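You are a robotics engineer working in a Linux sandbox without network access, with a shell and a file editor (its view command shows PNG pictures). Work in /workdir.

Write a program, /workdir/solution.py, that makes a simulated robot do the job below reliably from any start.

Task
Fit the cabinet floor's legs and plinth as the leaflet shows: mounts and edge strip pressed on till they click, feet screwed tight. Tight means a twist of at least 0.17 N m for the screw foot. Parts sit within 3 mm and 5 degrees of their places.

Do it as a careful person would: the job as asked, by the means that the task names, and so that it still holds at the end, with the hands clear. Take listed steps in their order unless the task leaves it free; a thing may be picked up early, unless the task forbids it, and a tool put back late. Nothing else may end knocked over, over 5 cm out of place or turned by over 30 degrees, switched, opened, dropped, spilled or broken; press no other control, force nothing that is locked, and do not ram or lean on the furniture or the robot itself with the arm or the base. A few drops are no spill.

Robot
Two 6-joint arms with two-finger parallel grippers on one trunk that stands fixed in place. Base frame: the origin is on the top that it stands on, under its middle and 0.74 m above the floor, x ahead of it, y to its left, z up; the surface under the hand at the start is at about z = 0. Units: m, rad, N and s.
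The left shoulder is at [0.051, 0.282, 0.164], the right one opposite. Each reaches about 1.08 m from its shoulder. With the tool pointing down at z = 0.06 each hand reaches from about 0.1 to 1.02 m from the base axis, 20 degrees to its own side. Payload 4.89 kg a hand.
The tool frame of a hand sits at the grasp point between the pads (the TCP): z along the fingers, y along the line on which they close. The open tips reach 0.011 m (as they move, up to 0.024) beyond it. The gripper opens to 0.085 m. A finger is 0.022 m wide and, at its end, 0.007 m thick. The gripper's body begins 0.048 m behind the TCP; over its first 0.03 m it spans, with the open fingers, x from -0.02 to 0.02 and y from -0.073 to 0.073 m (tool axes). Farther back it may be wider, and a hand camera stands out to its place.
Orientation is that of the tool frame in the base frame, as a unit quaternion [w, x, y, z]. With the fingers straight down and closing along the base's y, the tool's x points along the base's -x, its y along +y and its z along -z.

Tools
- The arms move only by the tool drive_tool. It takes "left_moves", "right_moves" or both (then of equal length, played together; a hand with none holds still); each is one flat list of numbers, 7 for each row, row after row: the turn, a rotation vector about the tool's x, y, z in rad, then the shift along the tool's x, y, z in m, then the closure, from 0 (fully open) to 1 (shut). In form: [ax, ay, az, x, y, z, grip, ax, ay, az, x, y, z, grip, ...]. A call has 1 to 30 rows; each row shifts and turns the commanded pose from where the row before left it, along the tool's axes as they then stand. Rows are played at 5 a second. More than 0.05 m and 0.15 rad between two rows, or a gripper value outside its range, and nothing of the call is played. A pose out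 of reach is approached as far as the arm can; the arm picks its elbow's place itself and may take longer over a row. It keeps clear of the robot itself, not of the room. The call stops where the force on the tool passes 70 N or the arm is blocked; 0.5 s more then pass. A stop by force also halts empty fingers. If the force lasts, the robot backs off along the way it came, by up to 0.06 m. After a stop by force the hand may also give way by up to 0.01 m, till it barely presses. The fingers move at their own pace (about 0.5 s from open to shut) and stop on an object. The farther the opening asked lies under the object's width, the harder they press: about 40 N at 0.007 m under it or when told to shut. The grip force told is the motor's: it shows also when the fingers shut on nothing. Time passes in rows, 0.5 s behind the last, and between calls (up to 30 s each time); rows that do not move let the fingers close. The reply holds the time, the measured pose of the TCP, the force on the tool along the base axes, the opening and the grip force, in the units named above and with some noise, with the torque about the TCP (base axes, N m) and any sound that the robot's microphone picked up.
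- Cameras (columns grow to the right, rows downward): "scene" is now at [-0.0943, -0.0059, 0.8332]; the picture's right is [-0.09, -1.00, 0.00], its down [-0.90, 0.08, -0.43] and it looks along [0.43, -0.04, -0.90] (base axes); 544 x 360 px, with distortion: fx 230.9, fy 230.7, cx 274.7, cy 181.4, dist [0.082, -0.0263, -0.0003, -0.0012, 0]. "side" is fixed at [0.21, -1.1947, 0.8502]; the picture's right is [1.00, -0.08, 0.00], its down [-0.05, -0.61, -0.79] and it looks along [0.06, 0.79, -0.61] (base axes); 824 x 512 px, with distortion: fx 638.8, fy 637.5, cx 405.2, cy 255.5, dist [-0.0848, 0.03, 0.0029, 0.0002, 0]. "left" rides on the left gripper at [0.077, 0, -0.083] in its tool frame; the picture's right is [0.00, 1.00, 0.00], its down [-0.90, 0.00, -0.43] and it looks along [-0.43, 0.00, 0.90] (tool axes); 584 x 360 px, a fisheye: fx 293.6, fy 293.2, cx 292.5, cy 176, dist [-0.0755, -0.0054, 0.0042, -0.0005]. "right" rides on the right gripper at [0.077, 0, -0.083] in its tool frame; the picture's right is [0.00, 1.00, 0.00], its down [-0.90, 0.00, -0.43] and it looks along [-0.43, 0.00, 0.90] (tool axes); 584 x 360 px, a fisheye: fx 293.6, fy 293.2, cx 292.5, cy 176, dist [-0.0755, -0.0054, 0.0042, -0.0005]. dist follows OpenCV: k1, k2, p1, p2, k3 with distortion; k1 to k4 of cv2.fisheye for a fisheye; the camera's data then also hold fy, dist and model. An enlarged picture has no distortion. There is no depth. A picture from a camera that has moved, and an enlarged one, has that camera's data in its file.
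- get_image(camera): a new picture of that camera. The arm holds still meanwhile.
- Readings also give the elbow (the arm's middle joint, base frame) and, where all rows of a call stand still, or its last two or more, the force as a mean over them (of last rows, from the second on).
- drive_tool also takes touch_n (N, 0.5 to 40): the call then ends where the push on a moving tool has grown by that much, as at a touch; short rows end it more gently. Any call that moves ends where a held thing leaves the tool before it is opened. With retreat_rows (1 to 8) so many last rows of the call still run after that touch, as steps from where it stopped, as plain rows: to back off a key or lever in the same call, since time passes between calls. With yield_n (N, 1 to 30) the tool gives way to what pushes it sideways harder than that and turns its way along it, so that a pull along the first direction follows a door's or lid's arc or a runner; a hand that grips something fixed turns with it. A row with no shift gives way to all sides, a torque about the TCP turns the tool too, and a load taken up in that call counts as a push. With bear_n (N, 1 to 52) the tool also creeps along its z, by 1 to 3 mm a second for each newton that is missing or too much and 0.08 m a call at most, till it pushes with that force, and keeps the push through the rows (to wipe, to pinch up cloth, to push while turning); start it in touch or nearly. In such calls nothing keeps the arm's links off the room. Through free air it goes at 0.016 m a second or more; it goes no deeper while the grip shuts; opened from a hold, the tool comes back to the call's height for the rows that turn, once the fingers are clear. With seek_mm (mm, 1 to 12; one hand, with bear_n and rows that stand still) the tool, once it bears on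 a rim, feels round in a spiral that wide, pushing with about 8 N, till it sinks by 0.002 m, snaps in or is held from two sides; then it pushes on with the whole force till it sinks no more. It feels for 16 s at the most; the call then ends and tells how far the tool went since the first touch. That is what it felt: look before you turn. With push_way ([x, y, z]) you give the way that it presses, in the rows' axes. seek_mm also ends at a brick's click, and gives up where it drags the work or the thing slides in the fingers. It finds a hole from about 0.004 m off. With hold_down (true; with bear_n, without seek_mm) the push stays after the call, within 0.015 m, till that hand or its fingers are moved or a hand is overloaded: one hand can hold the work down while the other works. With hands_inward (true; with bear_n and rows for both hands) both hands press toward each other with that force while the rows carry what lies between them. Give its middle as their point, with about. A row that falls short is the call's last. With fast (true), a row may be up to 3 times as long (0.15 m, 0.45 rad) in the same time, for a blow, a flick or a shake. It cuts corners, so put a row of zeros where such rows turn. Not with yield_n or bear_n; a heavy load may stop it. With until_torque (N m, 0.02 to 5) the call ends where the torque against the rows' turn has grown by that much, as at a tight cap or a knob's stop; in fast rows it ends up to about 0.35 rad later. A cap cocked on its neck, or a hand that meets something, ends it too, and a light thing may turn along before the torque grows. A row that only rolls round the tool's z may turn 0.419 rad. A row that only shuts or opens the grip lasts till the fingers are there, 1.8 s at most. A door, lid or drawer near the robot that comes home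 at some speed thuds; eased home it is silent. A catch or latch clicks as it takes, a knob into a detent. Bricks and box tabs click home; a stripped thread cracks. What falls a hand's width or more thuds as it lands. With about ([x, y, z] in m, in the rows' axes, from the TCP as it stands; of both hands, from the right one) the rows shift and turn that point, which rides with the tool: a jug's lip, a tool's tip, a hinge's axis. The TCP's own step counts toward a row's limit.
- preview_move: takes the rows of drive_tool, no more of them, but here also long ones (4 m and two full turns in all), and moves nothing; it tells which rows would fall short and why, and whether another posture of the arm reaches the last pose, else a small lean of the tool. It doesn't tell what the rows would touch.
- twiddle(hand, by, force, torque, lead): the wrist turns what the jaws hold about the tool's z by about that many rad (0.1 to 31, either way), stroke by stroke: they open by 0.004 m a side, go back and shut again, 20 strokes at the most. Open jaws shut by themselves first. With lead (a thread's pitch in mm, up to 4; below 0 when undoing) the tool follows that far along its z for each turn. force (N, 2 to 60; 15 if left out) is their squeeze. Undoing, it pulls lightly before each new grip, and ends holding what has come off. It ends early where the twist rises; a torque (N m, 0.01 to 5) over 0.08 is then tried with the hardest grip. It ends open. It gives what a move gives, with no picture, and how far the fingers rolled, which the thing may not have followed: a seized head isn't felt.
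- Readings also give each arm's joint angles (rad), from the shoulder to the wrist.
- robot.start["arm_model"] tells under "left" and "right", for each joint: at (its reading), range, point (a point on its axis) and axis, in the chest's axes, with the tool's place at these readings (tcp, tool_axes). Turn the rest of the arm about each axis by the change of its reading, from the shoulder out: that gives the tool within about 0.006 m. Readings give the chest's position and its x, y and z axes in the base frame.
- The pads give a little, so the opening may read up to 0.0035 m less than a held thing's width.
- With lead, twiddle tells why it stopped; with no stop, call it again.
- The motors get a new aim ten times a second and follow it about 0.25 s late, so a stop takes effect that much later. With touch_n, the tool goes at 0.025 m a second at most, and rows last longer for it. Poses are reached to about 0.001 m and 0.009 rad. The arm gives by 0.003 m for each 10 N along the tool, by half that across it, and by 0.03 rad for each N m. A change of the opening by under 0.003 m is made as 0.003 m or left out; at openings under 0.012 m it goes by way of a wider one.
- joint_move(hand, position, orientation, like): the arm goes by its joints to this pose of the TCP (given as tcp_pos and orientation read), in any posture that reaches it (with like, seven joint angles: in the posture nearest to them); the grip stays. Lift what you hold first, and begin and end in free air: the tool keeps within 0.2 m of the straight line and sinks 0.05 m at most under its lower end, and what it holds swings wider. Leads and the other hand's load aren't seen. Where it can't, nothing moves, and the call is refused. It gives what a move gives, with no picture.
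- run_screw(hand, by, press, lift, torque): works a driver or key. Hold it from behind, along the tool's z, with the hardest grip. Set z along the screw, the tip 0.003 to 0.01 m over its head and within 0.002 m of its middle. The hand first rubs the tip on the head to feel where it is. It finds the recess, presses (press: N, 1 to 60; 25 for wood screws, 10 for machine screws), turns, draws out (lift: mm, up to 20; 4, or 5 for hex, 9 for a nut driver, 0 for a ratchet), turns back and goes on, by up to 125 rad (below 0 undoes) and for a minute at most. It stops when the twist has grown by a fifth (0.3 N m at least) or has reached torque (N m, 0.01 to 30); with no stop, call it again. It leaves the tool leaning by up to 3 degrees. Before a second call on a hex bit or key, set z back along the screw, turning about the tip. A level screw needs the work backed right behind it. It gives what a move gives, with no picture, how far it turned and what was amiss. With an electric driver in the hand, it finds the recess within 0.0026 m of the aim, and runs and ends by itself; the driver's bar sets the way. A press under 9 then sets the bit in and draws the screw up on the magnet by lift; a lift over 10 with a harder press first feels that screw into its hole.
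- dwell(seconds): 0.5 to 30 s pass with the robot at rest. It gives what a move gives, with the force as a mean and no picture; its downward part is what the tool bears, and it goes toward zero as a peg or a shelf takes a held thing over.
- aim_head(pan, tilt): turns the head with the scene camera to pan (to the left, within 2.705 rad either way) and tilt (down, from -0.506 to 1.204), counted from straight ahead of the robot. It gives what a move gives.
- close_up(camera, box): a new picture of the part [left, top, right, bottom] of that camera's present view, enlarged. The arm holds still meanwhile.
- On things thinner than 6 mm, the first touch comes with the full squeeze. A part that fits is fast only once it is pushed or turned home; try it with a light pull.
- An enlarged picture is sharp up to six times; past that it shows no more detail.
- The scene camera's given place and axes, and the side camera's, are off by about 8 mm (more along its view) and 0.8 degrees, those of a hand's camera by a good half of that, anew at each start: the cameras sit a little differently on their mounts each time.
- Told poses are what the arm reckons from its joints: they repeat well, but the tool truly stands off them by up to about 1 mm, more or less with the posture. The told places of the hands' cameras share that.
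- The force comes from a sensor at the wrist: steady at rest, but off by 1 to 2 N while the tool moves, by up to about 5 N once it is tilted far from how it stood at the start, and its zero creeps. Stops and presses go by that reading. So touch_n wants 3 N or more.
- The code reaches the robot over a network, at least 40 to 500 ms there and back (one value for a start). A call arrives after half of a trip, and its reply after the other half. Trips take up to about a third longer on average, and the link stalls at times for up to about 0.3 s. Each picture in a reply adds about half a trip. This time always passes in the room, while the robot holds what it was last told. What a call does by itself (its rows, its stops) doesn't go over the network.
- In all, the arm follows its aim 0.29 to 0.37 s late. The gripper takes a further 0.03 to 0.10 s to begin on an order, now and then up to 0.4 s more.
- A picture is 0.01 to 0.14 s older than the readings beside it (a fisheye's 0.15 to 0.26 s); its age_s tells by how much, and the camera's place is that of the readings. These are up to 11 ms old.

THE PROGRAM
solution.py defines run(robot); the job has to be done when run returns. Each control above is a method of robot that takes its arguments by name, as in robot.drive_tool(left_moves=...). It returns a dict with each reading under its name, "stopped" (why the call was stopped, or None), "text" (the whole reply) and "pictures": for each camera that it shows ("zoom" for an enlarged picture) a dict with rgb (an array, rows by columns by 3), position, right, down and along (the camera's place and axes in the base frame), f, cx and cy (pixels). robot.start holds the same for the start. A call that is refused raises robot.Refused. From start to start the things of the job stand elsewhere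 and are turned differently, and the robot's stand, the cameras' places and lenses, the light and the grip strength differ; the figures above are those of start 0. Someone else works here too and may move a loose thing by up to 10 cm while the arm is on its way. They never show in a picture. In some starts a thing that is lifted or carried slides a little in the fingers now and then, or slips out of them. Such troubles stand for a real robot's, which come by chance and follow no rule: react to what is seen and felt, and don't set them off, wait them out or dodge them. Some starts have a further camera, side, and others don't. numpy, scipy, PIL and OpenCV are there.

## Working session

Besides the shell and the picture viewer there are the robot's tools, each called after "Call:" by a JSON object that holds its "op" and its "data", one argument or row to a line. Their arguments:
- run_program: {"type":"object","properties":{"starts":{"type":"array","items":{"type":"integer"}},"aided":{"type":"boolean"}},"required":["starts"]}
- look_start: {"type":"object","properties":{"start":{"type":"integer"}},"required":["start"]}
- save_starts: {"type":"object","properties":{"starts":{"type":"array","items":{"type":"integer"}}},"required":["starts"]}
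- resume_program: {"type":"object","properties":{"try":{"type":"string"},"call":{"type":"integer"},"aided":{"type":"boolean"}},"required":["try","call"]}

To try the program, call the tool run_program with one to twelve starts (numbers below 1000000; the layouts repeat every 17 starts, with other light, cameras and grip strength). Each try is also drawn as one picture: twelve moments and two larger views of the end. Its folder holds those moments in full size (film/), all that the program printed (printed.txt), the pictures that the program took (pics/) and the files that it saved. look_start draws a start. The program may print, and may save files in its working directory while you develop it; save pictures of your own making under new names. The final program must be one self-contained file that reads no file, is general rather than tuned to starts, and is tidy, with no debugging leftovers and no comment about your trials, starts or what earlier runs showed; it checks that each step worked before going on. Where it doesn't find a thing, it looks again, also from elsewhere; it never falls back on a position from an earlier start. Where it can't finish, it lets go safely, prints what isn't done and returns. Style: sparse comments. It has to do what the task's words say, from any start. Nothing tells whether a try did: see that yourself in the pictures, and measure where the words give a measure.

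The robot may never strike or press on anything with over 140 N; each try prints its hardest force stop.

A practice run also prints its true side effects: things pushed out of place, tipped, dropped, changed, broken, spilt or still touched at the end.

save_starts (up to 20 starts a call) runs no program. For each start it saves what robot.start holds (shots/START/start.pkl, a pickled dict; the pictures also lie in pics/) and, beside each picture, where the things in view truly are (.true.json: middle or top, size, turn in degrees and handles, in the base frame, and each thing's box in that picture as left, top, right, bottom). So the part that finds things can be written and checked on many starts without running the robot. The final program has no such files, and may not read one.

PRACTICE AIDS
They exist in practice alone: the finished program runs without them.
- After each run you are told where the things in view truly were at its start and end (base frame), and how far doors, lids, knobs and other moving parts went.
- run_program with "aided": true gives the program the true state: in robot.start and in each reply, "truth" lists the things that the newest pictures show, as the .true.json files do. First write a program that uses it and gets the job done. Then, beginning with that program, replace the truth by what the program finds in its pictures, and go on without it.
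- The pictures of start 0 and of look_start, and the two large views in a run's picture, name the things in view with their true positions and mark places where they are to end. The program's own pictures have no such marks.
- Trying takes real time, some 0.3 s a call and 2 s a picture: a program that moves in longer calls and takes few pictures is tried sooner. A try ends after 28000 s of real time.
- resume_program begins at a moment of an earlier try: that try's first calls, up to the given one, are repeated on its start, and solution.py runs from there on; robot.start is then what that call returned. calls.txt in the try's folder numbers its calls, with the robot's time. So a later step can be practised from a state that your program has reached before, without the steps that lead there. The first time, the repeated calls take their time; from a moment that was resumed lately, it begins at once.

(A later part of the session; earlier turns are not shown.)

```bash
cd /workdir && cat src/a_geom.py src/b_solid.py src/c_arm.py src/d_kit.py
```

```text
import math
import re

import cv2
import numpy as np
from scipy.spatial.transform import Rotation

X, Y, Z = np.eye(3)


# ---------------------------------------------------------------- geometry

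def unit(v):
    v = np.asarray(v, float)
    return v / np.maximum(np.linalg.norm(v, axis=-1, keepdims=True), 1e-12)


def rot(v):
    return cv2.Rodrigues(np.asarray(v, float).reshape(3, 1))[0]


def rotvec(R):
    return Rotation.from_matrix(R).as_rotvec()


def pose(R=None, p=(0, 0, 0)):
    T = np.eye(4)
    if R is not None:
        T[:3, :3] = R
    T[:3, 3] = p
    return T


def inv(T):
    return pose(T[:3, :3].T, -T[:3, :3].T @ T[:3, 3])


def apply(T, pts):
    return np.asarray(pts, float) @ T[:3, :3].T + T[:3, 3]


def shift(x=0.0, y=0.0, z=0.0):
    return pose(None, (x, y, z))


def spin(angle):
    return pose(rot(Z * angle))


def moved(T, by):
    return pose(T[:3, :3], T[:3, 3] + by)


def flat_pose(x, y, z, yaw):
    return pose(rot(Z * yaw), (x, y, z))


def heading(angle):
    return np.array([math.cos(angle), math.sin(angle), 0.0])


def yaw_of(T):
    return math.atan2(T[1, 0], T[0, 0])


def wrap(angle, period=2 * math.pi):
    return (angle + period / 2) % period - period / 2


def angle_between(a, b):
    return math.acos(float(np.clip(unit(a) @ unit(b), -1, 1)))


def frame(z, y):
    z = unit(z)
    y = unit(y - z * (y @ z))
    return np.column_stack([np.cross(y, z), y, z])


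def apart(A, B):
    return np.linalg.norm(A[:3, 3] - B[:3, 3]), np.linalg.norm(rotvec(A[:3, :3].T @ B[:3, :3]))


def line(A, B, step=0.04, turn=0.13):
    dist, ang = apart(A, B)
    n = max(1, math.ceil(dist / step), math.ceil(ang / turn))
    w = rotvec(A[:3, :3].T @ B[:3, :3])
    return [pose(A[:3, :3] @ rot(w * k / n), A[:3, 3] + (B[:3, 3] - A[:3, 3]) * k / n) for k in range(1, n + 1)]


def ring(radius, z, n=24, centre=(0, 0)):
    a = np.arange(n) * 2 * math.pi / n
    return np.column_stack([centre[0] + radius * np.cos(a), centre[1] + radius * np.sin(a), np.full(n, z)])


# ---------------------------------------------------------------- solids

class Solid:
    """A box with rounded upright edges; a cylinder and a capsule are special cases."""

    def __init__(self, T, half, corner=0.0, grow=0.0, bevel=(0.0, 0.0)):
        self.T, self.half, self.corner, self.grow, self.bevel = T, np.array(half, float), corner, grow, bevel
        self.reach = np.abs(T[:3, :3]) @ self.half + grow

    def at(self, T, grow=0.0):
        return Solid(T @ self.T, self.half, self.corner, self.grow + grow, self.bevel)

    def distance(self, pts):
        d = np.abs((pts - self.T[:3, 3]) @ self.T[:3, :3]) - self.half
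        x, y, z = d[..., 0] + self.corner, d[..., 1] + self.corner, d[..., 2]
        r = np.hypot(np.maximum(x, 0), np.maximum(y, 0)) + np.minimum(np.maximum(x, y), 0) - self.corner
        return np.hypot(np.maximum(r, 0), np.maximum(z, 0)) + np.minimum(np.maximum(r, z), 0) - self.grow

    def corners(self, n=32):
        a = (np.arange(n if self.corner else 4) + 0.5) * 2 * math.pi / (n if self.corner else 4)
        way = np.column_stack([np.cos(a), np.sin(a)])
        core, h = np.sign(way) * (self.half[:2] - self.corner), self.half[2]
        levels = []
        for sign, bevel in zip((-1, 1), self.bevel):
            levels += [(self.corner - bevel, sign * h)] + [(self.corner, sign * (h - bevel))] * (bevel > 0)
        return apply(self.T, np.vstack([np.column_stack([core + r * way, np.full(len(a), z)]) for r, z in levels]))

    def edges(self, spacing):
        """Points along all edges, each with the two faces' normals, the outward way and the edge's way."""
        v = self.corners().reshape(-1, 32 if self.corner else 4, 3)
        ahead = np.roll(v, -1, 1)
        sides, cap = unit(np.cross((ahead - v)[:-1], v[1:] - v[:-1])), self.T[:3, 2] + 0 * v[:1]
        faces = np.vstack([-cap, sides, cap])
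        a, b, one, other = (np.vstack(pair).reshape(-1, 3) for pair in (
            (v, v[:-1]), (ahead, v[1:]), (faces[:-1], sides), (faces[1:], np.roll(sides, 1, 1))))
        counts = np.ceil(np.linalg.norm(b - a, axis=1) / spacing).astype(int)
        share = np.concatenate([(np.arange(n) + 0.5) / n for n in counts])
        out = np.repeat(np.stack([a, one, other, one + other, b - a], 1), counts, 0)
        out[:, 0] += share[:, None] * out[:, 4]
        return out


def box(x, y, z, corner=0.0, bevel=(0.0, 0.0)):
    span = np.array([np.array([-s, s]) if np.isscalar(s) else s for s in (x, y, z)], float)
    return Solid(pose(None, span.mean(1)), np.abs(span[:, 1] - span[:, 0]) / 2, corner, bevel=bevel)


def cylinder(r, z, x=0.0, y=0.0, bevel=(0.0, 0.0)):
    return box((x - r, x + r), (y - r, y + r), z, r, bevel)


def capsule(a, b, r):
    along = np.subtract(b, a)
    R = frame(along, np.eye(3)[np.argmin(np.abs(along))])
    return Solid(pose(R, np.add(a, b) / 2), (0, 0, np.linalg.norm(along) / 2), grow=r)


def gaps(solids, pts, radii=0.0, most=0.05):
    """Distance of each ball from the nearest solid, capped at most."""
    shape = pts.shape[:-1]
    radii = np.broadcast_to(radii, shape).ravel()
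    pts = pts.reshape(-1, 3)
    out = np.full(len(pts), most)
    x, y, z = np.ascontiguousarray(pts.T)
    span, low, high = radii + most, pts.min(0), pts.max(0)
    widest = span.max()
    for s in solids:
        c, e = s.T[:3, 3], s.reach
        if (c - e - widest > high).any() or (c + e + widest < low).any():
            continue
        near = np.flatnonzero(np.abs(y - c[1]) < span + e[1])
        near = near[(np.abs(x[near] - c[0]) < span[near] + e[0]) & (np.abs(z[near] - c[2]) < span[near] + e[2])]
        if len(near):
            out[near] = np.minimum(out[near], s.distance(pts[near]) - radii[near])
    return out.reshape(shape)


# ---------------------------------------------------------------- the arms

UPPER_ARM, FOREARM, SIDE_STEP, WRIST_LINK, TOOL_LENGTH = 0.425, 0.392, 0.134, 0.1, 0.242
FULL_GAP = 0.0852
CAMERA = pose(frame([-0.4297, 0, 0.903], np.array([-0.903, 0, -0.4297])), (0.077, 0, -0.083))


def tip_reach(gap):
    return 0.011 + math.sqrt(0.0575 ** 2 - (gap / 2 - 0.0057) ** 2) - 0.044


def hand_balls(gap):
    """Rows of x, y, z, radius and spare margin in the tool frame."""
    h, tip, swing = gap / 2, tip_reach(gap), 0.8 * (1 - gap / FULL_GAP)
    knuckle, heel = np.array([h + 0.0075, tip - 0.0445]), np.array([h + 0.0255, tip - 0.051])
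    crank = np.array([0.0306, -0.0835]) + 0.0321 * heading(swing - 0.19)[:2]
    finger = [(x, h + 0.004, tip - z, 0.004, 0) for x in (-0.007, 0, 0.007) for z in np.arange(0.004, 0.036, 0.0075)]
    finger += [(x, h + y, tip - 0.001, 0.001, 0) for x in (-0.01, 0.01) for y in (0.001, 0.006)]
    finger += [(x, h + 0.008, tip - z, 0.005, 0) for x in (-0.004, 0.004) for z in (0.014, 0.024, 0.033)]
    finger += [(x, *knuckle, 0.008, 0.001) for x in (-0.0115, 0, 0.0115)]
    finger += [(x, *(knuckle + heel) / 2, 0.007, 0.001) for x in (-0.007, 0.007)]
    finger += [(x, *heel + t * (crank - heel), 0.008, 0.002) for x in (-0.007, 0.007) for t in (0, 0.33, 0.67, 1)]
    finger += [(x, *knuckle + t * ((0.0132, -0.0775) - knuckle), 0.007, 0.001) for x in (-0.0125, 0.0125)
               for t in (0.25, 0.5)]
    finger += [(0, 0.022, -0.073, 0.022, 0.002), (-0.038, 0.01, -0.087, 0.018, 0.005),
               (-0.038, 0.01, -0.103, 0.018, 0.005)]
    body = [(0, 0, -0.07, 0.022, 0.002), (0, 0, -0.105, 0.04, 0.005), (0, 0, -0.14, 0.043, 0.005),
            (0.083, 0, -0.095, 0.022, 0.005), (0.052, 0, -0.108, 0.012, 0.005)]
    return np.vstack([finger, np.multiply(finger, (1, -1, 1, 1, 1)), body])


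ROUGH_HAND = np.array([(0, 0, -0.14, 0.043), (0, 0, -0.1, 0.045), (0.083, 0, -0.095, 0.024), (-0.038, 0, -0.095, 0.026)]
                      + [(0, s * y, z, r) for s in (-1, 1)
                         for y, z, r in ((0.05, -0.08, 0.025), (0.045, -0.045, 0.03), (0.028, 0.0, 0.03))])


class Arm:
    """Kinematics in the elbow-up, wrist-out posture; q holds the six moving joints."""

    def __init__(self, side, start):
        model = start["arm_model"][side]
        self.sign = 1 if side == "left" else -1
        self.shoulder = np.add(start["chest position"], model["point"][0])
        self.low, self.high = np.delete(np.array(model["range"]), 2, 0).T + [[0.09], [-0.09]]
        self.low[2], self.low[4], self.high[4] = 0.3, 0.35, math.pi - 0.35

    def links(self, q):
        """The tool poses and, from the base outward, the links as (one end, other end, radius)."""
        q = np.atleast_2d(q)
        out = np.column_stack([np.cos(q[:, 0]), -self.sign * np.sin(q[:, 0]), np.zeros(len(q))])
        inner = -self.sign * np.cross(Z, out)
        tipped = lambda a: np.sin(a)[:, None] * out + np.cos(a)[:, None] * Z
        pitch = q[:, 1] + q[:, 2] - q[:, 3]
        shoulder = self.shoulder + 0 * out
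        elbow = shoulder + UPPER_ARM * tipped(q[:, 1])
        wrist = elbow + FOREARM * tipped(q[:, 1] + q[:, 2])
        link = tipped(pitch + math.pi / 2)
        hub = wrist + SIDE_STEP * inner + WRIST_LINK * link
        z = np.cos(q[:, 4:5]) * inner - np.sin(q[:, 4:5]) * tipped(pitch)
        x = self.sign * np.sin(q[:, 5:6]) * np.cross(z, link) - np.cos(q[:, 5:6]) * link
        T = np.tile(np.eye(4), (len(q), 1, 1))
        T[:, :3] = np.stack([x, np.cross(z, x), z, hub + TOOL_LENGTH * z], -1)
        upper, fore = 0.138 * inner, 0.007 * inner
        return T, [(shoulder + upper, shoulder + upper + 0.14 * (elbow - shoulder), 0.087),
                   (shoulder - 0.13 * Z, shoulder + 0.012 * Z, 0.072),
                   (shoulder + upper, elbow + upper, 0.052),
                   (elbow + fore, elbow + upper, 0.085),
                   (elbow + fore, wrist + fore, 0.045),
                   (wrist + fore, wrist + fore + 0.1 * (elbow - wrist), 0.068),
                   (wrist + 0.05 * inner, wrist + SIDE_STEP * inner, 0.045),
                   (hub - 0.11 * link, hub + 0.005 * link, 0.043),
                   (hub - 0.026 * z, hub + 0.08 * z, 0.043)]

    def tool(self, q):
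        return self.links(q)[0][0]

    def solve(self, T):
        """Joint angles for tool poses; NaN where they are out of reach."""
        T = np.reshape(T, (-1, 4, 4))
        x, z = T[:, :3, 0], T[:, :3, 2]
        hub = T[:, :3, 3] - TOOL_LENGTH * z - self.shoulder
        dot = lambda a, b: (a * b).sum(1)
        with np.errstate(invalid="ignore"):
            away = np.hypot(hub[:, 0], hub[:, 1])
            turn = wrap(np.arctan2(hub[:, 1], hub[:, 0]) + self.sign * np.arcsin(SIDE_STEP / away))
            out = np.column_stack([np.cos(turn), np.sin(turn), np.zeros(len(T))])
            swing = np.arccos(np.clip(dot(z, -self.sign * np.cross(Z, out)), -1, 1))
            pitch = np.arctan2(-dot(z, out), -z[:, 2])
            r, h = dot(hub, out) - WRIST_LINK * np.cos(pitch), hub[:, 2] + WRIST_LINK * np.sin(pitch)
            bend = np.arccos((r * r + h * h - UPPER_ARM ** 2 - FOREARM ** 2) / (2 * UPPER_ARM * FOREARM))
            lift = np.arctan2(r, h) - np.arctan2(FOREARM * np.sin(bend), UPPER_ARM + FOREARM * np.cos(bend))
            link = np.cos(pitch)[:, None] * out - np.sin(pitch)[:, None] * Z
            roll = np.arctan2(self.sign * dot(x, np.cross(z, link)), -dot(x, link))
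            q = np.column_stack([-self.sign * turn, lift, bend, lift + bend - pitch, swing, roll])
            q[~((q >= self.low) & (q <= self.high)).all(1) | (away < 0.16)] = np.nan
        return q

    def body(self, q, hand=True):
        T, links = self.links(q)
        solids = [capsule(a[0], b[0], r) for a, b, r in links]
        solids.append(cylinder(0.077, (0, 0.1), *self.shoulder[:2]))
        if hand:
            solids += [Solid(T[0] @ shift(*b[:3]), (0, 0, 0), grow=b[3]) for b in ROUGH_HAND]
        return solids

    def clearance(self, q, solids, balls, most=0.03):
        """Least free distance of arm and hand from the solids and from the arm itself, per posture."""
        q = np.reshape(q, (-1, 6))
        out = np.full(len(q), -1.0)
        ok = np.flatnonzero(~np.isnan(q).any(1))
        if not len(ok):
            return out
        T, links = self.links(q[ok])
        place = lambda b: b[:, :3] @ T[:, :3, :3].transpose(0, 2, 1) + T[:, None, :3, 3]
        beads = [a[:, None] + (b - a)[:, None] * np.linspace(first, 1, n)[:, None]
                 for (a, b, _), first, n in zip(links, (0, 0, 0.3, 0, 0, 0, 0, 0, 0), (3, 0, 6, 3, 9, 2, 3, 4, 4))]
        sizes = [np.full(b.shape[1], link[2]) for b, link in zip(beads, links)]
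        free = np.minimum(gaps(solids, place(balls), balls[:, 3] + balls[:, 4], most).min(1),
                          gaps(solids, np.hstack(beads[1:]), np.hstack(sizes[1:]) + 0.008, most).min(1))
        hub = T[:, :2, 3] - TOOL_LENGTH * T[:, :2, 2] - self.shoulder[:2]
        musts = [gaps(solids, beads[0], sizes[0], 0.01).min(1) - 0.003,
                 hub[:, 0] * np.cos(q[ok, 0]) - self.sign * hub[:, 1] * np.sin(q[ok, 0]) - 0.07]
        rough = balls[(balls[:, 3] > 0.0075) | (balls[:, 3] < 0.002)]
        pts, radii = np.hstack([place(rough)] + beads[5:]), np.hstack([rough[:, 3]] + sizes[5:])
        for k, (a, b, r) in enumerate(links[:6]):
            n = len(radii) if k < 3 else len(rough)
            rel, along = pts[:, :n] - a[:, None], (b - a)[:, None]
            rel -= np.clip(rel @ along.transpose(0, 2, 1) / (along * along).sum(-1, keepdims=True), 0, 1) * along
            musts.append((np.sqrt(np.einsum("ijk,ijk->ij", rel, rel)) - radii[:n]).min(1) - r - 0.006)
        out[ok] = np.minimum(free, np.where(np.min(musts, 0) > 0, most, np.min(musts, 0)))
        return out

    def route(self, a, b, solids, balls, margin=0.02):
        """A list of postures from a to b whose straight joins are free, or None."""
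        weight = np.array([1, 1, 0.8, 0.4, 0.4, 0.2])
        length = lambda p, q: np.linalg.norm((q - p) * weight, axis=-1)
        ends = np.minimum(self.clearance([a, b], solids, balls) - 0.003, margin)

        def free_part(p, q):
            way = p + (q - p) * np.linspace(0, 1, 2 + int(length(p, q) / 0.025))[1:, None]
            need = np.minimum(margin, np.minimum(ends[0] + 0.04 * length(a, way), ends[1] + 0.04 * length(b, way)))
            hit = np.flatnonzero(self.clearance(way, solids, balls) < need)
            return way[:hit[0] if len(hit) else None], not len(hit)

        if free_part(a, b)[1]:
            return [a, b]
        rng = np.random.default_rng(0)
        trees = [[(a, None)], [(b, None)]]

        def grow(tree, aim):
            node = min(tree, key=lambda n: length(n[0], aim))
            way, whole = free_part(node[0], aim)
            if whole or len(way) > 3:
                tree.append((way[-1 if whole else -2], node))
            return whole

        def branch(node):
            return [node[0]] + branch(node[1]) if node else []

        for n in range(240):
            near = (a, b)[n % 2] + (b - a) * (0.5 - n % 2) * rng.uniform(0, 2) * (n > 5)
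            aim = self.solve(moved(self.tool(near), Z * rng.uniform(0.05, 0.3)))[0]
            if n > 20 or np.isnan(aim[0]):
                aim = np.where(np.isnan(aim), near, aim) + rng.normal(size=6) * min(0.6, n / 100) / np.sqrt(weight)
            grow(trees[n % 2], np.clip(aim, self.low, self.high))
            if grow(trees[1 - n % 2], trees[n % 2][-1][0]):
                break
        else:
            return None
        path = branch(trees[0][-1])[::-1] + branch(trees[1][-1])[1:]
        for _ in range(25):
            i, j = sorted(rng.integers(0, len(path) - 1, 2))
            p, q = (path[k] + (path[k + 1] - path[k]) * t for k, t in ((i, rng.random() ** 2), (j, rng.random() ** 0.5)))
            if i < j and free_part(p, q)[1]:
                path = path[:i + 1] + [p, q] + path[j + 1:]
        return path

    def trace(self, path, step=0.047, turn=0.14):
        """Tool poses, one a row, along a list of postures."""
        fine = np.vstack([p + (q - p) * np.linspace(0, 1, 2 + int(np.abs(q - p).max() / 0.01))[1:, None]
                          for p, q in zip([path[0]] + path, path)])
        T = self.links(fine)[0]
        moves = np.linalg.norm(np.diff(T[:, :3, 3], axis=0), axis=1) / step
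        turns = np.arccos(np.clip(((T[1:, :3, :3] * T[:-1, :3, :3]).sum((1, 2)) - 1) / 2, -1, 1)) / turn
        used = np.r_[0, np.cumsum(np.max([moves, turns, np.abs(np.diff(fine, axis=0)).max(1) / 0.22], 0) + 1e-9)]
        marks = np.linspace(0, used[-1], 2 + int(used[-1]))[1:]
        return list(self.links(np.column_stack([np.interp(marks, used, c) for c in fine.T]))[0])


# ---------------------------------------------------------------- the kit and its surroundings

class Kind:
    """A shape with its colour, the turn after which it looks the same, and how many there are."""

    def __init__(self, name, colour, solids, period, count=1, sides=None):
        self.name, self.colour, self.solids, self.period, self.count = name, colour, solids, period, count
        self.sides = sides or colour
        self.corners = [s.corners() for s in solids]
        pts = np.vstack(self.corners)
        self.middle = (pts.min(0) + pts.max(0)) / 2
        self.radius = np.linalg.norm(pts - self.middle, axis=1).max()
        self.edges = np.vstack([s.edges(0.0015 if self.radius < 0.1 else 0.003) for s in solids])
        self.rests = [self.resting(np.eye(3))]
        self.stable = list(self.rests)

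    def resting(self, R, level=0.0):
        """The pose, centred over the origin, in which the thing touches a level surface."""
        T = pose(R, -R @ self.middle)
        return moved(T, Z * (level - apply(T, np.vstack(self.corners))[:, 2].min()))

    def balls(self, T):
        """Small balls over the thing's surface, for checking the way while it is carried."""
        pts = self.edges[:, 0]
        pts = pts[np.unique(np.floor(pts / 0.012 + 0.5), axis=0, return_index=True)[1]]
        return np.column_stack([apply(T, pts), np.tile((0.0015, 0.001), (len(pts), 1))])


class Thing:
    def __init__(self, kind, T, score=0.0):
        self.kind, self.T, self.views, self.score, self.backing = kind, T, [], score, 0.0

    def centre(self):
        return apply(self.T, self.kind.middle)

    def solids(self, grow=0.0):
        return [s.at(self.T, grow) for s in self.kind.solids]


def tipped(degrees, roll=0.0):
    return rot(X * math.radians(degrees)) @ rot(Z * math.radians(roll))


SEATS = [(x, y) for y in (-0.052, 0.052) for x in (-0.105, 0.105)]
HOLES = [(x + side, y) for x, y in SEATS for side in (-0.016, 0.016)]

PANEL = Kind("panel", "white", [box(0.15, 0.1, (-0.018, 0))], 2 * math.pi)
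MOUNT = Kind("mount", "dark", [box(0.029, 0.021, (0, 0.0045), 0.008), cylinder(0.017, (0.0045, 0.05), bevel=(0, 0.001))]
             + [cylinder(0.005, (-0.011, 0), x, bevel=(0.0017, 0)) for x in (-0.016, 0.016)], math.pi, 4)
CLIP = Kind("clip", "red", [cylinder(0.022, (0, 0.022)), box(0.012, (-0.0486, -0.018), (0, 0.0035)),
                            box(0.012, (-0.0317, -0.028), (0, 0.03)), box(0.012, (-0.049, -0.0448), (0, 0.03))],
            2 * math.pi, 2)
FOOT = Kind("foot", "grey", [cylinder(0.0115, (0, 0.016), bevel=(0.002, 0)), cylinder(0.017, (0.016, 0.044)),
                             cylinder(0.0258, (0.044, 0.056))], 0, 4)
BOARD = Kind("board", "brown", [box(0.148, 0.006, (0, 0.078))], math.pi)
STRIP = Kind("strip", "grey", [box(0.1515, 0.00925, (0, 0.015))], math.pi, sides="pale")
BLOCK = Kind("block", "wood", [box(0.079, 0.079, (0, 0.024))], math.pi / 2, 2)
CARTON = Kind("carton", "grey", [box(0.055, 0.04, (0, 0.06))], math.pi)
LEAFLET = Kind("leaflet", "grey", [box(0.21, 0.002, (0, 0.297)).at(pose(tipped(-27), (0, -0.095, 0.001))),
                                   box(0.21, 0.0965, (0, 0.004))], 2 * math.pi)
STAND = [box(0.108, 0.021, (-0.008, 0.02))]
PROP = [box(0.21, (0.02, 0.1), (0, 0.22)), box(0.21, (-0.035, 0.1), (0, 0.11))]

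# The ways in which each thing may lie, the usual ones first.
PANEL.rests = [PANEL.resting(np.eye(3), 0.003)]
BOARD.rests = [BOARD.resting(np.eye(3), 0.008)] + BOARD.rests
FOOT.rests += [FOOT.resting(tipped(72)), FOOT.resting(tipped(180))]
MOUNT.rests = [MOUNT.resting(tipped(95)), MOUNT.resting(tipped(0), 0.013), MOUNT.resting(tipped(32)),
               MOUNT.resting(tipped(105, 90)), MOUNT.resting(tipped(180)), MOUNT.resting(tipped(90), 0.011)]
CLIP.rests += [CLIP.resting(tipped(172)), CLIP.resting(tipped(90) @ rot(Z * 1.37)), CLIP.resting(tipped(90) @ rot(Z * -1.37))]
MOUNT.stable, FOOT.stable = [MOUNT.rests[0], MOUNT.rests[2]], FOOT.rests


def panel_edges():
    """The top's rim, seen from behind or against the brown front, and the holes."""
    rim = PANEL.edges[(PANEL.edges[:, 0, 2] > -1e-6)]
    rim[rim[:, 0, 1] < -0.0999, 1] = -Z
    way = ring(1, 0, 16)
    return np.vstack([rim] + [np.stack([0.0056 * way + (x, y, 0), 0 * way - Z, 0 * way + Z, -way, np.cross(Z, way)], 1)
                              for x, y in HOLES])


PANEL.edges = panel_edges()
BLOCK.edges = BLOCK.edges[BLOCK.edges[:, 0, 2] > 0.0239]
BLOCK.edges[:, 1:3] = Z, -Z
```

```bash
cd /workdir && cat src/e_view.py src/f_fit.py src/g_find.py
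```

```text
# ---------------------------------------------------------------- pictures

def above(value, level, soft):
    return np.clip(0.5 + (value - level) / (2 * soft), 0, 1)


# Each rule takes brightness, redness and yellowness as log ratios, with the bare bench at zero.
COLOURS = {
    "bench": lambda l, a, b: above(-np.abs(a), -0.08, 0.02) * above(-np.abs(b), -0.1, 0.02),
    "dark": lambda l, a, b: above(-1.22 * np.exp(l) - a - b, -0.58, 0.08) * above(a - b, -0.12, 0.05),
    "grey": lambda l, a, b: above(-b - 0.05 * l, 0.1, 0.035) * above(a - b, -0.08, 0.04) * above(l, -1.2, 0.2),
    "pale": lambda l, a, b: np.maximum(COLOURS["grey"](l, a, b), 0.45 * above(-np.abs(a + 0.06), -0.08, 0.02)
                                       * above(-np.abs(b + 0.07), -0.08, 0.02) * above(l, -0.6, 0.1)),
    "white": lambda l, a, b: above(l, -0.12, 0.12) * above(-a - b, 0.15, 0.06),
    "red": lambda l, a, b: above(a, 0.22, 0.07) * above(a - b, 0.14, 0.04),
    "brown": lambda l, a, b: above(a - b, 0.07, 0.03) * above(a, -0.02, 0.03) * above(-a, -0.28 + 0.08 * l, 0.06),
    "wood": lambda l, a, b: above(l, 0.06, 0.06) * above(b, -0.09, 0.04),
    "blue": lambda l, a, b: above(-b, 0.42, 0.08),
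}


class Eye:
    """How a hand's camera really sits, relative to where it is said to be."""

    def __init__(self):
        self.T, self.tone = np.eye(4), np.array([5.24, 0.13, 0.23])


class View:
    """A picture with its camera's place; the robot's own body is masked out."""

    def __init__(self, picture, eye, robot=()):
        u, _, vt = np.linalg.svd(np.column_stack([picture["right"], picture["down"], picture["along"]]))
        self.told, self.eye, self.maps = pose(u @ vt, picture["position"]), eye, {}
        self.focal = np.array([picture["f"], picture.get("fy", picture["f"])])
        self.centre = np.array([picture["cx"], picture["cy"]])
        self.bend = picture["dist"] if picture.get("model") == "fisheye" else None
        self.rgb = cv2.GaussianBlur(np.asarray(picture["rgb"], np.float32), (0, 0), 0.7)
        self.robot = robot
        self.mask()
        r, g, b = cv2.split(np.log(self.rgb + 4))
        self.shades = np.dstack([g, r - g, g - b])
        some = self.shades[2::4, 2::4]
        bench = (np.abs(some - (5.1, 0.14, 0.27)) < (0.7, 0.09, 0.14)).all(2)
        if bench.mean() > 0.04 and self.bend is not None:
            eye.tone = np.median(some[bench], 0)
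        self.shades -= eye.tone.astype(np.float32)
        spread = lambda m: cv2.GaussianBlur(m.astype(np.float32), (0, 0), self.focal[0] / 28)
        self.shades[..., 0] -= cv2.resize(spread(some[..., 0] * bench) / (spread(bench) + 0.02), g.shape[::-1])

    @property
    def T(self):
        return self.told @ self.eye.T

    def project(self, pts):
        T = self.T
        c = (pts - T[:3, 3]) @ T[:3, :3]
        if self.bend is None:
            return c[..., :2] / np.maximum(c[..., 2:], 1e-3) * self.focal + self.centre
        r = np.hypot(c[..., 0], c[..., 1]) + 1e-12
        t = np.minimum(np.arctan2(r, c[..., 2]), 1.6)
        return c[..., :2] * (t * np.polyval([*self.bend[::-1], 1], t * t) / r)[..., None] * self.focal + self.centre

    def mask(self):
        self.open = np.zeros(self.rgb.shape[:2], np.float32)
        cv2.circle(self.open, np.int32(self.centre), int(0.95 * self.focal[0]) if self.bend is not None else 2000, 1, -1)
        self.open[:2] = self.open[-2:] = self.open[:, :2] = self.open[:, -2:] = 0
        for s in self.robot:
            beads = apply(s.T, np.outer(np.linspace(-1, 1, 1 + math.ceil(4 * s.half[2] / s.grow)), s.half))
            way = beads - self.T[:3, 3]
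            far = np.linalg.norm(way, axis=1)
            for uv, d, ahead in zip(self.project(beads), far, way @ self.T[:3, 2]):
                if ahead > 0.2 * d and d > 1.2 * s.grow:
                    cv2.circle(self.open, np.int32(uv.round()), int(self.focal[0] * math.asin(s.grow / d) + 4), 0, -1)

    def colour(self, name):
        if name not in self.maps:
            self.maps[name] = COLOURS[name](*cv2.split(self.shades)).astype(np.float32)
        return self.maps[name]


def sample(image, uv):
    uv = np.asarray(uv, np.float32)
    out = cv2.remap(image, uv.reshape(len(uv), -1, 2), None, cv2.INTER_LINEAR)
    return out.reshape(uv.shape[:-1] + image.shape[2:])


RAY = 0.003 + 0.3 * np.linspace(0, 1, 36) ** 2.2


def hidden(pts, camera, solids, steps=RAY):
    """Whether a solid lies on the line of sight to each point."""
    if not len(pts) or not solids:
        return np.zeros(len(pts), bool)
    way = camera - pts
    steps = np.minimum(steps, np.linalg.norm(way, axis=1, keepdims=True))
    return (gaps(solids, pts[:, None] + unit(way)[:, None] * steps[..., None], most=1e-4) < 0).any(1)


# ---------------------------------------------------------------- fitting a shape to the edges in pictures

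def outline(thing, view, others):
    """The visible points of a thing's outline, with the outward way of each in the picture."""
    camera, e = view.T[:3, 3], thing.kind.edges
    facing = np.einsum("ijk,ik->ij", e[:, 1:3], apply(inv(thing.T), camera) - e[:, 0]) > 0
    e = e[facing[:, 0] != facing[:, 1]] @ thing.T[:3, :3].T
    pts = e[:, 0] + thing.T[:3, 3]
    if len(pts):
        uv = view.project(pts)
        keep = np.unique(np.floor(uv / 3) @ (1, 4096), return_index=True)[1]
        keep = keep[sample(view.open, uv[keep]) > 0.99]
        e, pts = e[keep], pts[keep]
    out = unit(np.cross(camera - pts, e[:, 4]))
    out *= np.sign((out * e[:, 3]).sum(1))[:, None]
    keep = ~hidden(pts, camera, others)
    if len(thing.kind.solids) > 1:
        keep &= ~hidden(pts + 0.0012 * out, camera, thing.solids(), np.arange(-0.06, 0.06, 0.003))
    pts, along, out = pts[keep], unit(e[keep, 4]), out[keep]
    uv = view.project(pts)
    normal = unit((view.project(pts + 1e-4 * along) - uv)[:, ::-1] * (1, -1))
    return pts, normal * np.sign(((view.project(pts + 1e-4 * out) - uv) * normal).sum(1))[:, None]


def find_edges(view, pts, normal, colour, reach):
    """Offset, in pixels along each normal, of the best step out of the colour; NaN where there is none."""
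    reach = np.clip(reach * view.focal[0] / np.linalg.norm(pts - view.T[:3, 3], axis=1, keepdims=True), 2.5, 30)
    s = np.arange(-int(reach.max()) - 4, int(reach.max()) + 5)
    uv = view.project(pts)[:, None] + normal[:, None] * s[:, None]
    step = np.linalg.norm(np.gradient(sample(view.rgb, uv), axis=1), axis=2)
    inside, clear = sample(view.colour(colour), uv), sample(view.open, uv)
    before, after = (np.roll(inside, 2 * k, 1) + np.roll(inside, 3 * k, 1) for k in (1, -1))
    peak = (step >= np.roll(step, 1, 1)) & (step > np.roll(step, -1, 1)) & (np.abs(s) <= reach) & (clear > 0.99)
    score = peak * np.sqrt(step) * before / 2 * (1 - 0.35 * after) * np.exp(-0.7 * (s / reach) ** 2)
    i, j = np.arange(len(pts)), np.clip(score.argmax(1), 1, len(s) - 2)
    a, b, c = step[i, j - 1], step[i, j], step[i, j + 1]
    return np.where((score[i, j] > 0.5) & (b > 2.5), s[j] + (a - c) / np.minimum(2 * (a - 2 * b + c), -1e-6), np.nan), reach[:, 0]


def fit(things, views, others, spread, reach=0.008, axes=np.eye(3), eyes=()):
    """Moves the things as one body onto their edges. spread is the doubt beforehand: three turns and three
    shifts in the given axes. Any eyes are calibrated as well. Returns, for each view, the points that were
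    looked for and those that were found."""
    first = 6 + 6 * len(eyes)
    doubt = np.r_[spread, [0.01, 0.01, 0.01, 0.005, 0.005, 0.005] * len(eyes), [0.0004, 0.0004, 0.0004, 0.4] * len(views)]
    x, counts = np.zeros(len(doubt)), np.zeros((len(views), 2))
    for stage, span in enumerate(reach * np.array([1, 0.7, 0.4, 0.2, 0.1, 0.1])):
        rows, misses, scales, weights, owner = [], [], [], [], []
        pivot = things[0].centre()
        counts[:] = 0
        for k, view in enumerate(views):
            for thing in things:
                pts, normal = outline(thing, view, others + [s for t in things if t is not thing for s in t.solids()])
                if len(pts) < 3:
                    continue
                slope = np.column_stack([((view.project(pts + 1e-5 * d) - view.project(pts)) * normal).sum(1) * 1e5
                                         for d in np.eye(3)])
                miss, pixels = find_edges(view, pts, normal, thing.kind.sides, span)
                J = np.zeros((len(pts), len(x)))
                J[:, :6] = np.hstack([np.cross(pts - pivot, slope) @ axes, slope @ axes])
                if view.eye in eyes:
                    R, at = view.T[:3, :3], 6 + 6 * eyes.index(view.eye)
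                    J[:, at:at + 6] = -np.hstack([np.cross(pts - view.T[:3, 3], slope) @ R, slope @ R])
                J[:, first + 4 * k:][:, :4] = np.column_stack([slope, np.full(len(pts), thing is things[0])])
                ok = ~np.isnan(miss)
                counts[k, 0] += len(pts)
                rows.append(J[ok])
                misses.append((miss - J[:, first:] @ x[first:])[ok])
                scales.append(np.maximum(0.25 * pixels[ok], 0.6))
                weights.append(np.full(ok.sum(), 4 * min(1, 40 / len(pts))))
                owner.append(np.full(ok.sum(), k))
        if not rows:
            break
        J, miss, scale, weight, owner = map(np.concatenate, (rows, misses, scales, weights, owner))
        step = np.zeros(len(x))
        for _ in range(5):
            w = weight * (0.6 / scale) ** 2 / (1 + ((miss - J @ step) / scale) ** 2)
            step = np.linalg.solve(J.T @ (J * w[:, None]) + np.diag(doubt ** -2), J.T @ (w * miss) - x / doubt ** 2)
        x += step
        counts[:, 1] = np.bincount(owner, np.abs(miss - J @ step) < 1.2, len(views))
        change = shift(*pivot) @ pose(rot(axes @ step[:3]), axes @ step[3:6]) @ shift(*-pivot)
        for thing in things:
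            thing.T = change @ thing.T
        for eye, d in zip(eyes, step[6:first].reshape(-1, 6)):
            eye.T = eye.T @ pose(rot(d[:3]), d[3:])
    return counts


def support(counts):
    return counts[:, 1].sum() / (counts[:, 0].sum() + 5)


# ---------------------------------------------------------------- finding things by their silhouettes

def level_grid(centre, cell, half):
    x, y = np.meshgrid(*(np.arange(-n, n + 1) * cell for n in half))
    return np.add(centre, np.dstack([x, y, 0 * x]))


def find_bench(views):
    """The rectangle of the plane z = 0 that holds the most bench and the least of anything else."""
    grid = level_grid((0.35, 0, 0), 0.01, (65, 100)).reshape(-1, 3)
    seen = shown = 0
    for view in views:
        uv = view.project(grid)
        clear = sample(view.open, uv)
        seen, shown = seen + clear, shown + clear * sample(view.colour("bench"), uv)
    votes, options = (shown - 0.35 * seen) / np.maximum(seen, 1), []
    for angle in np.radians(np.arange(-44, 46, 2)):
        cells = np.int32((grid @ rot(Z * angle))[:, :2] / 0.01 + 150.5)
        table = np.bincount(cells @ (300, 1), votes, 300 * 300).reshape(300, 300)
        spans = [(0, 300), (120, 180)]
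        for axis in 0, 1, 0, 1:
            total = np.r_[0, np.cumsum(np.moveaxis(table, axis, 0)[:, slice(*spans[1 - axis])].sum(1))]
            end = (total - np.minimum.accumulate(total)).argmax()
            spans[axis] = end - total[end::-1].argmin(), end
        options.append((table[slice(*spans[0]), slice(*spans[1])].sum(), angle, (np.array(spans) - 150.5) * 0.01))
    _, angle, (x, y) = max(options, key=lambda o: o[0])
    return box(x + (0.01, -0.01), y + (0.01, -0.01), 1).at(spin(angle))


class Layers:
    """What the views show of one colour, laid on a level grid through the height of a kind of thing."""

    def __init__(self, kind, views, bench, known, centre, span):
        self.kind, self.cell = kind, min(0.001 + kind.radius / 50, 0.006) * (2 if np.max(span) > 0.3 else 1)
        self.centre = np.array([*centre[:2], apply(kind.rests[0], kind.middle)[2]])
        self.half, self.span = int((1.4 * kind.radius + 0.012) / self.cell), np.int32(np.broadcast_to(span, 2) / self.cell)
        grid = level_grid(self.centre, self.cell, self.span + self.half)
        known = [t for t in known if t.kind is not BLOCK and (t.kind is not PANEL or kind.colour not in ("dark", "red"))]
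        self.layers = []
        for view in views:
            camera, uv = view.T[:3, 3], view.project(grid)
            far, height = np.linalg.norm(grid - camera, axis=2), camera[2] - self.centre[2]
            weight = sample(view.open, uv) * above(height / far, 0.5, 0.1) * 0.4 / far
            if height > self.centre[2] + 0.05 and weight.max() > 0.1:
                weight *= bench.distance(camera + (grid - camera) * camera[2] / height) < 0
                for things, grow in (known, 0.002), ([t for t in known if t.kind in (LEAFLET, CARTON)], 0.015):
                    weight *= cv2.dilate(self.shadow(things, camera, far.shape), None, iterations=math.ceil(grow / self.cell)) == 0
                weight = np.float32(weight)
                self.layers.append((camera, weight, weight * sample(view.colour(kind.colour), uv)))
        self.layers = sorted(self.layers, key=lambda layer: -layer[1].sum())[:4 if np.max(span) < 0.3 else None]

    def shadow(self, things, camera, shape):
        mask = np.zeros(shape, np.uint8)
        for thing in things:
            for pts in thing.kind.corners:
                p = apply(thing.T, pts) - camera
                p = camera + p * ((self.centre[2] - camera[2]) / np.minimum(p[:, 2:], -0.03))
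                p = (p - self.centre)[:, :2] / self.cell + (shape[1] // 2, shape[0] // 2)
                cv2.fillConvexPoly(mask, cv2.convexHull(np.int32(p * 16)), 1, cv2.LINE_8, 4)
        return mask

    def merge(self):
        weight, shown = (sum(layer[k] for layer in self.layers) for k in (1, 2))
        seen = np.minimum(weight / 0.5, 1)
        self.layers = [(self.centre + 100 * Z, seen, seen * (shown / (weight + 1e-6)) ** 2)]

    def overlap(self, T):
        """For each shift of the pose over the grid, how well the silhouettes cover the colour, from 0 to 1."""
        thing, size = Thing(self.kind, moved(T, self.centre * (1, 1, 0))), 2 * self.half + 1
        both = either = least = 0
        for camera, weight, shown in self.layers:
            mask = np.float32(self.shadow([thing], camera, (size, size)))
            rim = cv2.dilate(mask, None, iterations=int((0.008 + self.kind.radius / 20) / self.cell))
            mask = (mask + cv2.erode(mask, None)) / 2
            both = both + cv2.matchTemplate(shown, mask, cv2.TM_CCORR)
            either = either + cv2.matchTemplate(weight, mask, cv2.TM_CCORR) + cv2.matchTemplate(shown, rim - mask, cv2.TM_CCORR)
            least += 0.6 * mask.sum() / len(self.layers)
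        return both / np.maximum(either, least + 1)

    def best(self, poses):
        """The score and pose of the best match among the poses and all their shifts."""
        scores = np.array([self.overlap(T) for T in poses])
        return self.pick(poses, scores)[:2]

    def pick(self, poses, scores):
        k, row, col = np.unravel_index(scores.argmax(), scores.shape)
        x, y = self.centre[:2] + ((col, row) - self.span) * self.cell
        return scores.max(), moved(poses[k], (x, y, 0)), row, col


def turned(kind, rest, arc):
    """The rest at headings so close that the thing's ends move by arc from one to the next."""
    period = kind.period if abs(rest[2, 2]) > 0.999 else 2 * math.pi
    n = max(1, round(period * kind.radius / arc))
    return [spin(period * k / n) @ rest for k in range(n)]


def spots(kind, views, bench, known, count):
    """Likely poses of a kind of thing anywhere on the bench, the best first."""
    layers = Layers(kind, views, bench, known, (0.36, 0), (0.46, 0.8))
    if not layers.layers:
        return []
    layers.merge()
    poses = turned(kind, kind.rests[0], 0.04 if kind.radius < 0.1 or kind is LEAFLET else 0.012)
    scores, out = np.array([layers.overlap(T) for T in poses]), []
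    while len(out) < count + 6:
        score, T, row, col = layers.pick(poses, scores)
        if score < 0.12:
            break
        out.append(T)
        n = int(min(1.1 * kind.radius, 0.1) / layers.cell)
        scores[:, max(0, row - n):row + n, max(0, col - n):col + n] = 0
    return out


def facing_views(thing, views, most=5):
    ways = [view.T[:3, 3] - thing.centre() for view in views]
    near = sorted(range(len(views)), key=lambda k: np.linalg.norm(ways[k]))
    return [views[k] for k in near if unit(ways[k])[2] > 0.4][:most + 3]


def refine(thing, views, bench, known):
    """The thing as fitted to the views, with a score from 0 to 1; it keeps its tilt unless it clearly lies askew."""
    fits, axes = [], rot(Z * yaw_of(thing.T))
    for tilt, lift in [(0.008, 0.0008)] + [(0.15, 0.004)] * (thing.kind in (MOUNT, CLIP, FOOT, STRIP)):
        seen = Thing(thing.kind, thing.T)
        seen.views = views
        spread = [0.008 if thing.kind is STRIP else tilt, tilt, 0.2, 0.005, 0.005, lift]
        counts = fit([seen], views, [s for t in known for s in t.solids()], spread, 0.006, axes)
        layers = Layers(thing.kind, views, bench, known, seen.centre(), 0)
        if counts.any() and layers.layers:
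            seen.score = 0.6 * layers.best([moved(seen.T, seen.centre() * (-1, -1, 0))])[0] + 0.4 * support(counts)
            seen.backing = support(counts[:1])
        fits.append(seen)
        if seen.score > 0.85:
            break
    return max(fits, key=lambda t: t.score + 0.04 * (t is fits[0]))


def identify(kind, views, bench, known, T):
    """The thing that best explains the pictures near a likely pose."""
    look = lambda T, span: Layers(kind, views, bench, known, apply(T, kind.middle), span)
    layers = look(T, 0.012 + kind.radius * (0.8 if kind is STRIP else 0.2))
    if not layers.layers:
        return Thing(kind, T)
    if kind.radius < 0.05:
        below = [t.T[2, 3] + t.kind.corners[0][:, 2].max() for t in known if t.kind in (PANEL, BLOCK)
                 and t.solids()[0].distance(layers.centre * (1, 1, 0) + 0.01 * Z) < 0]
        rests = kind.rests + [moved(rest, Z * level) for level in below[:1] for rest in kind.rests[:5]]
        trials = sorted((layers.best(turned(kind, rest, 0.012)) for rest in rests), key=lambda t: -t[0])
        trials = [t for t in trials[:3] if t[0] > trials[0][0] - 0.12]
    else:
        for step in (0.15, 0.05, 0.02) if kind is LEAFLET else (0.04, 0.015):
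            ends = (0, math.pi) if step > 0.1 else (0,)
            trials = [layers.best([spin(yaw_of(T) + k * step + end) @ kind.rests[0] for k in range(-3, 4) for end in ends])]
            T = trials[0][1]
            layers = look(T, 0.03)
    things = [Thing(kind, T, score) for score, T in trials]
    if kind not in (LEAFLET, CARTON):
        things = [refine(t, facing_views(t, views), bench, known) if t.score > 0.3 else t for t in things]
    return max(things, key=lambda t: t.score)


def find(kind, views, bench, known, count):
    """Up to count things of a kind that are not among the known ones."""
    found = []
    for T in spots(kind, views, bench, known, count):
        sure = [t for t in found if t.score > 0.76]
        if len(sure) >= count:
            break
        thing = identify(kind, views, bench, known + sure, T)
        rivals = [t for t in found if np.linalg.norm(thing.centre() - t.centre()) < min(0.8 * kind.radius, 0.1)]
        if thing.score > max([0.3] + [t.score for t in rivals]):
            found = [t for t in found if t not in rivals] + [thing]
    return sorted(found, key=lambda t: -t.score)[:count + 1]
```

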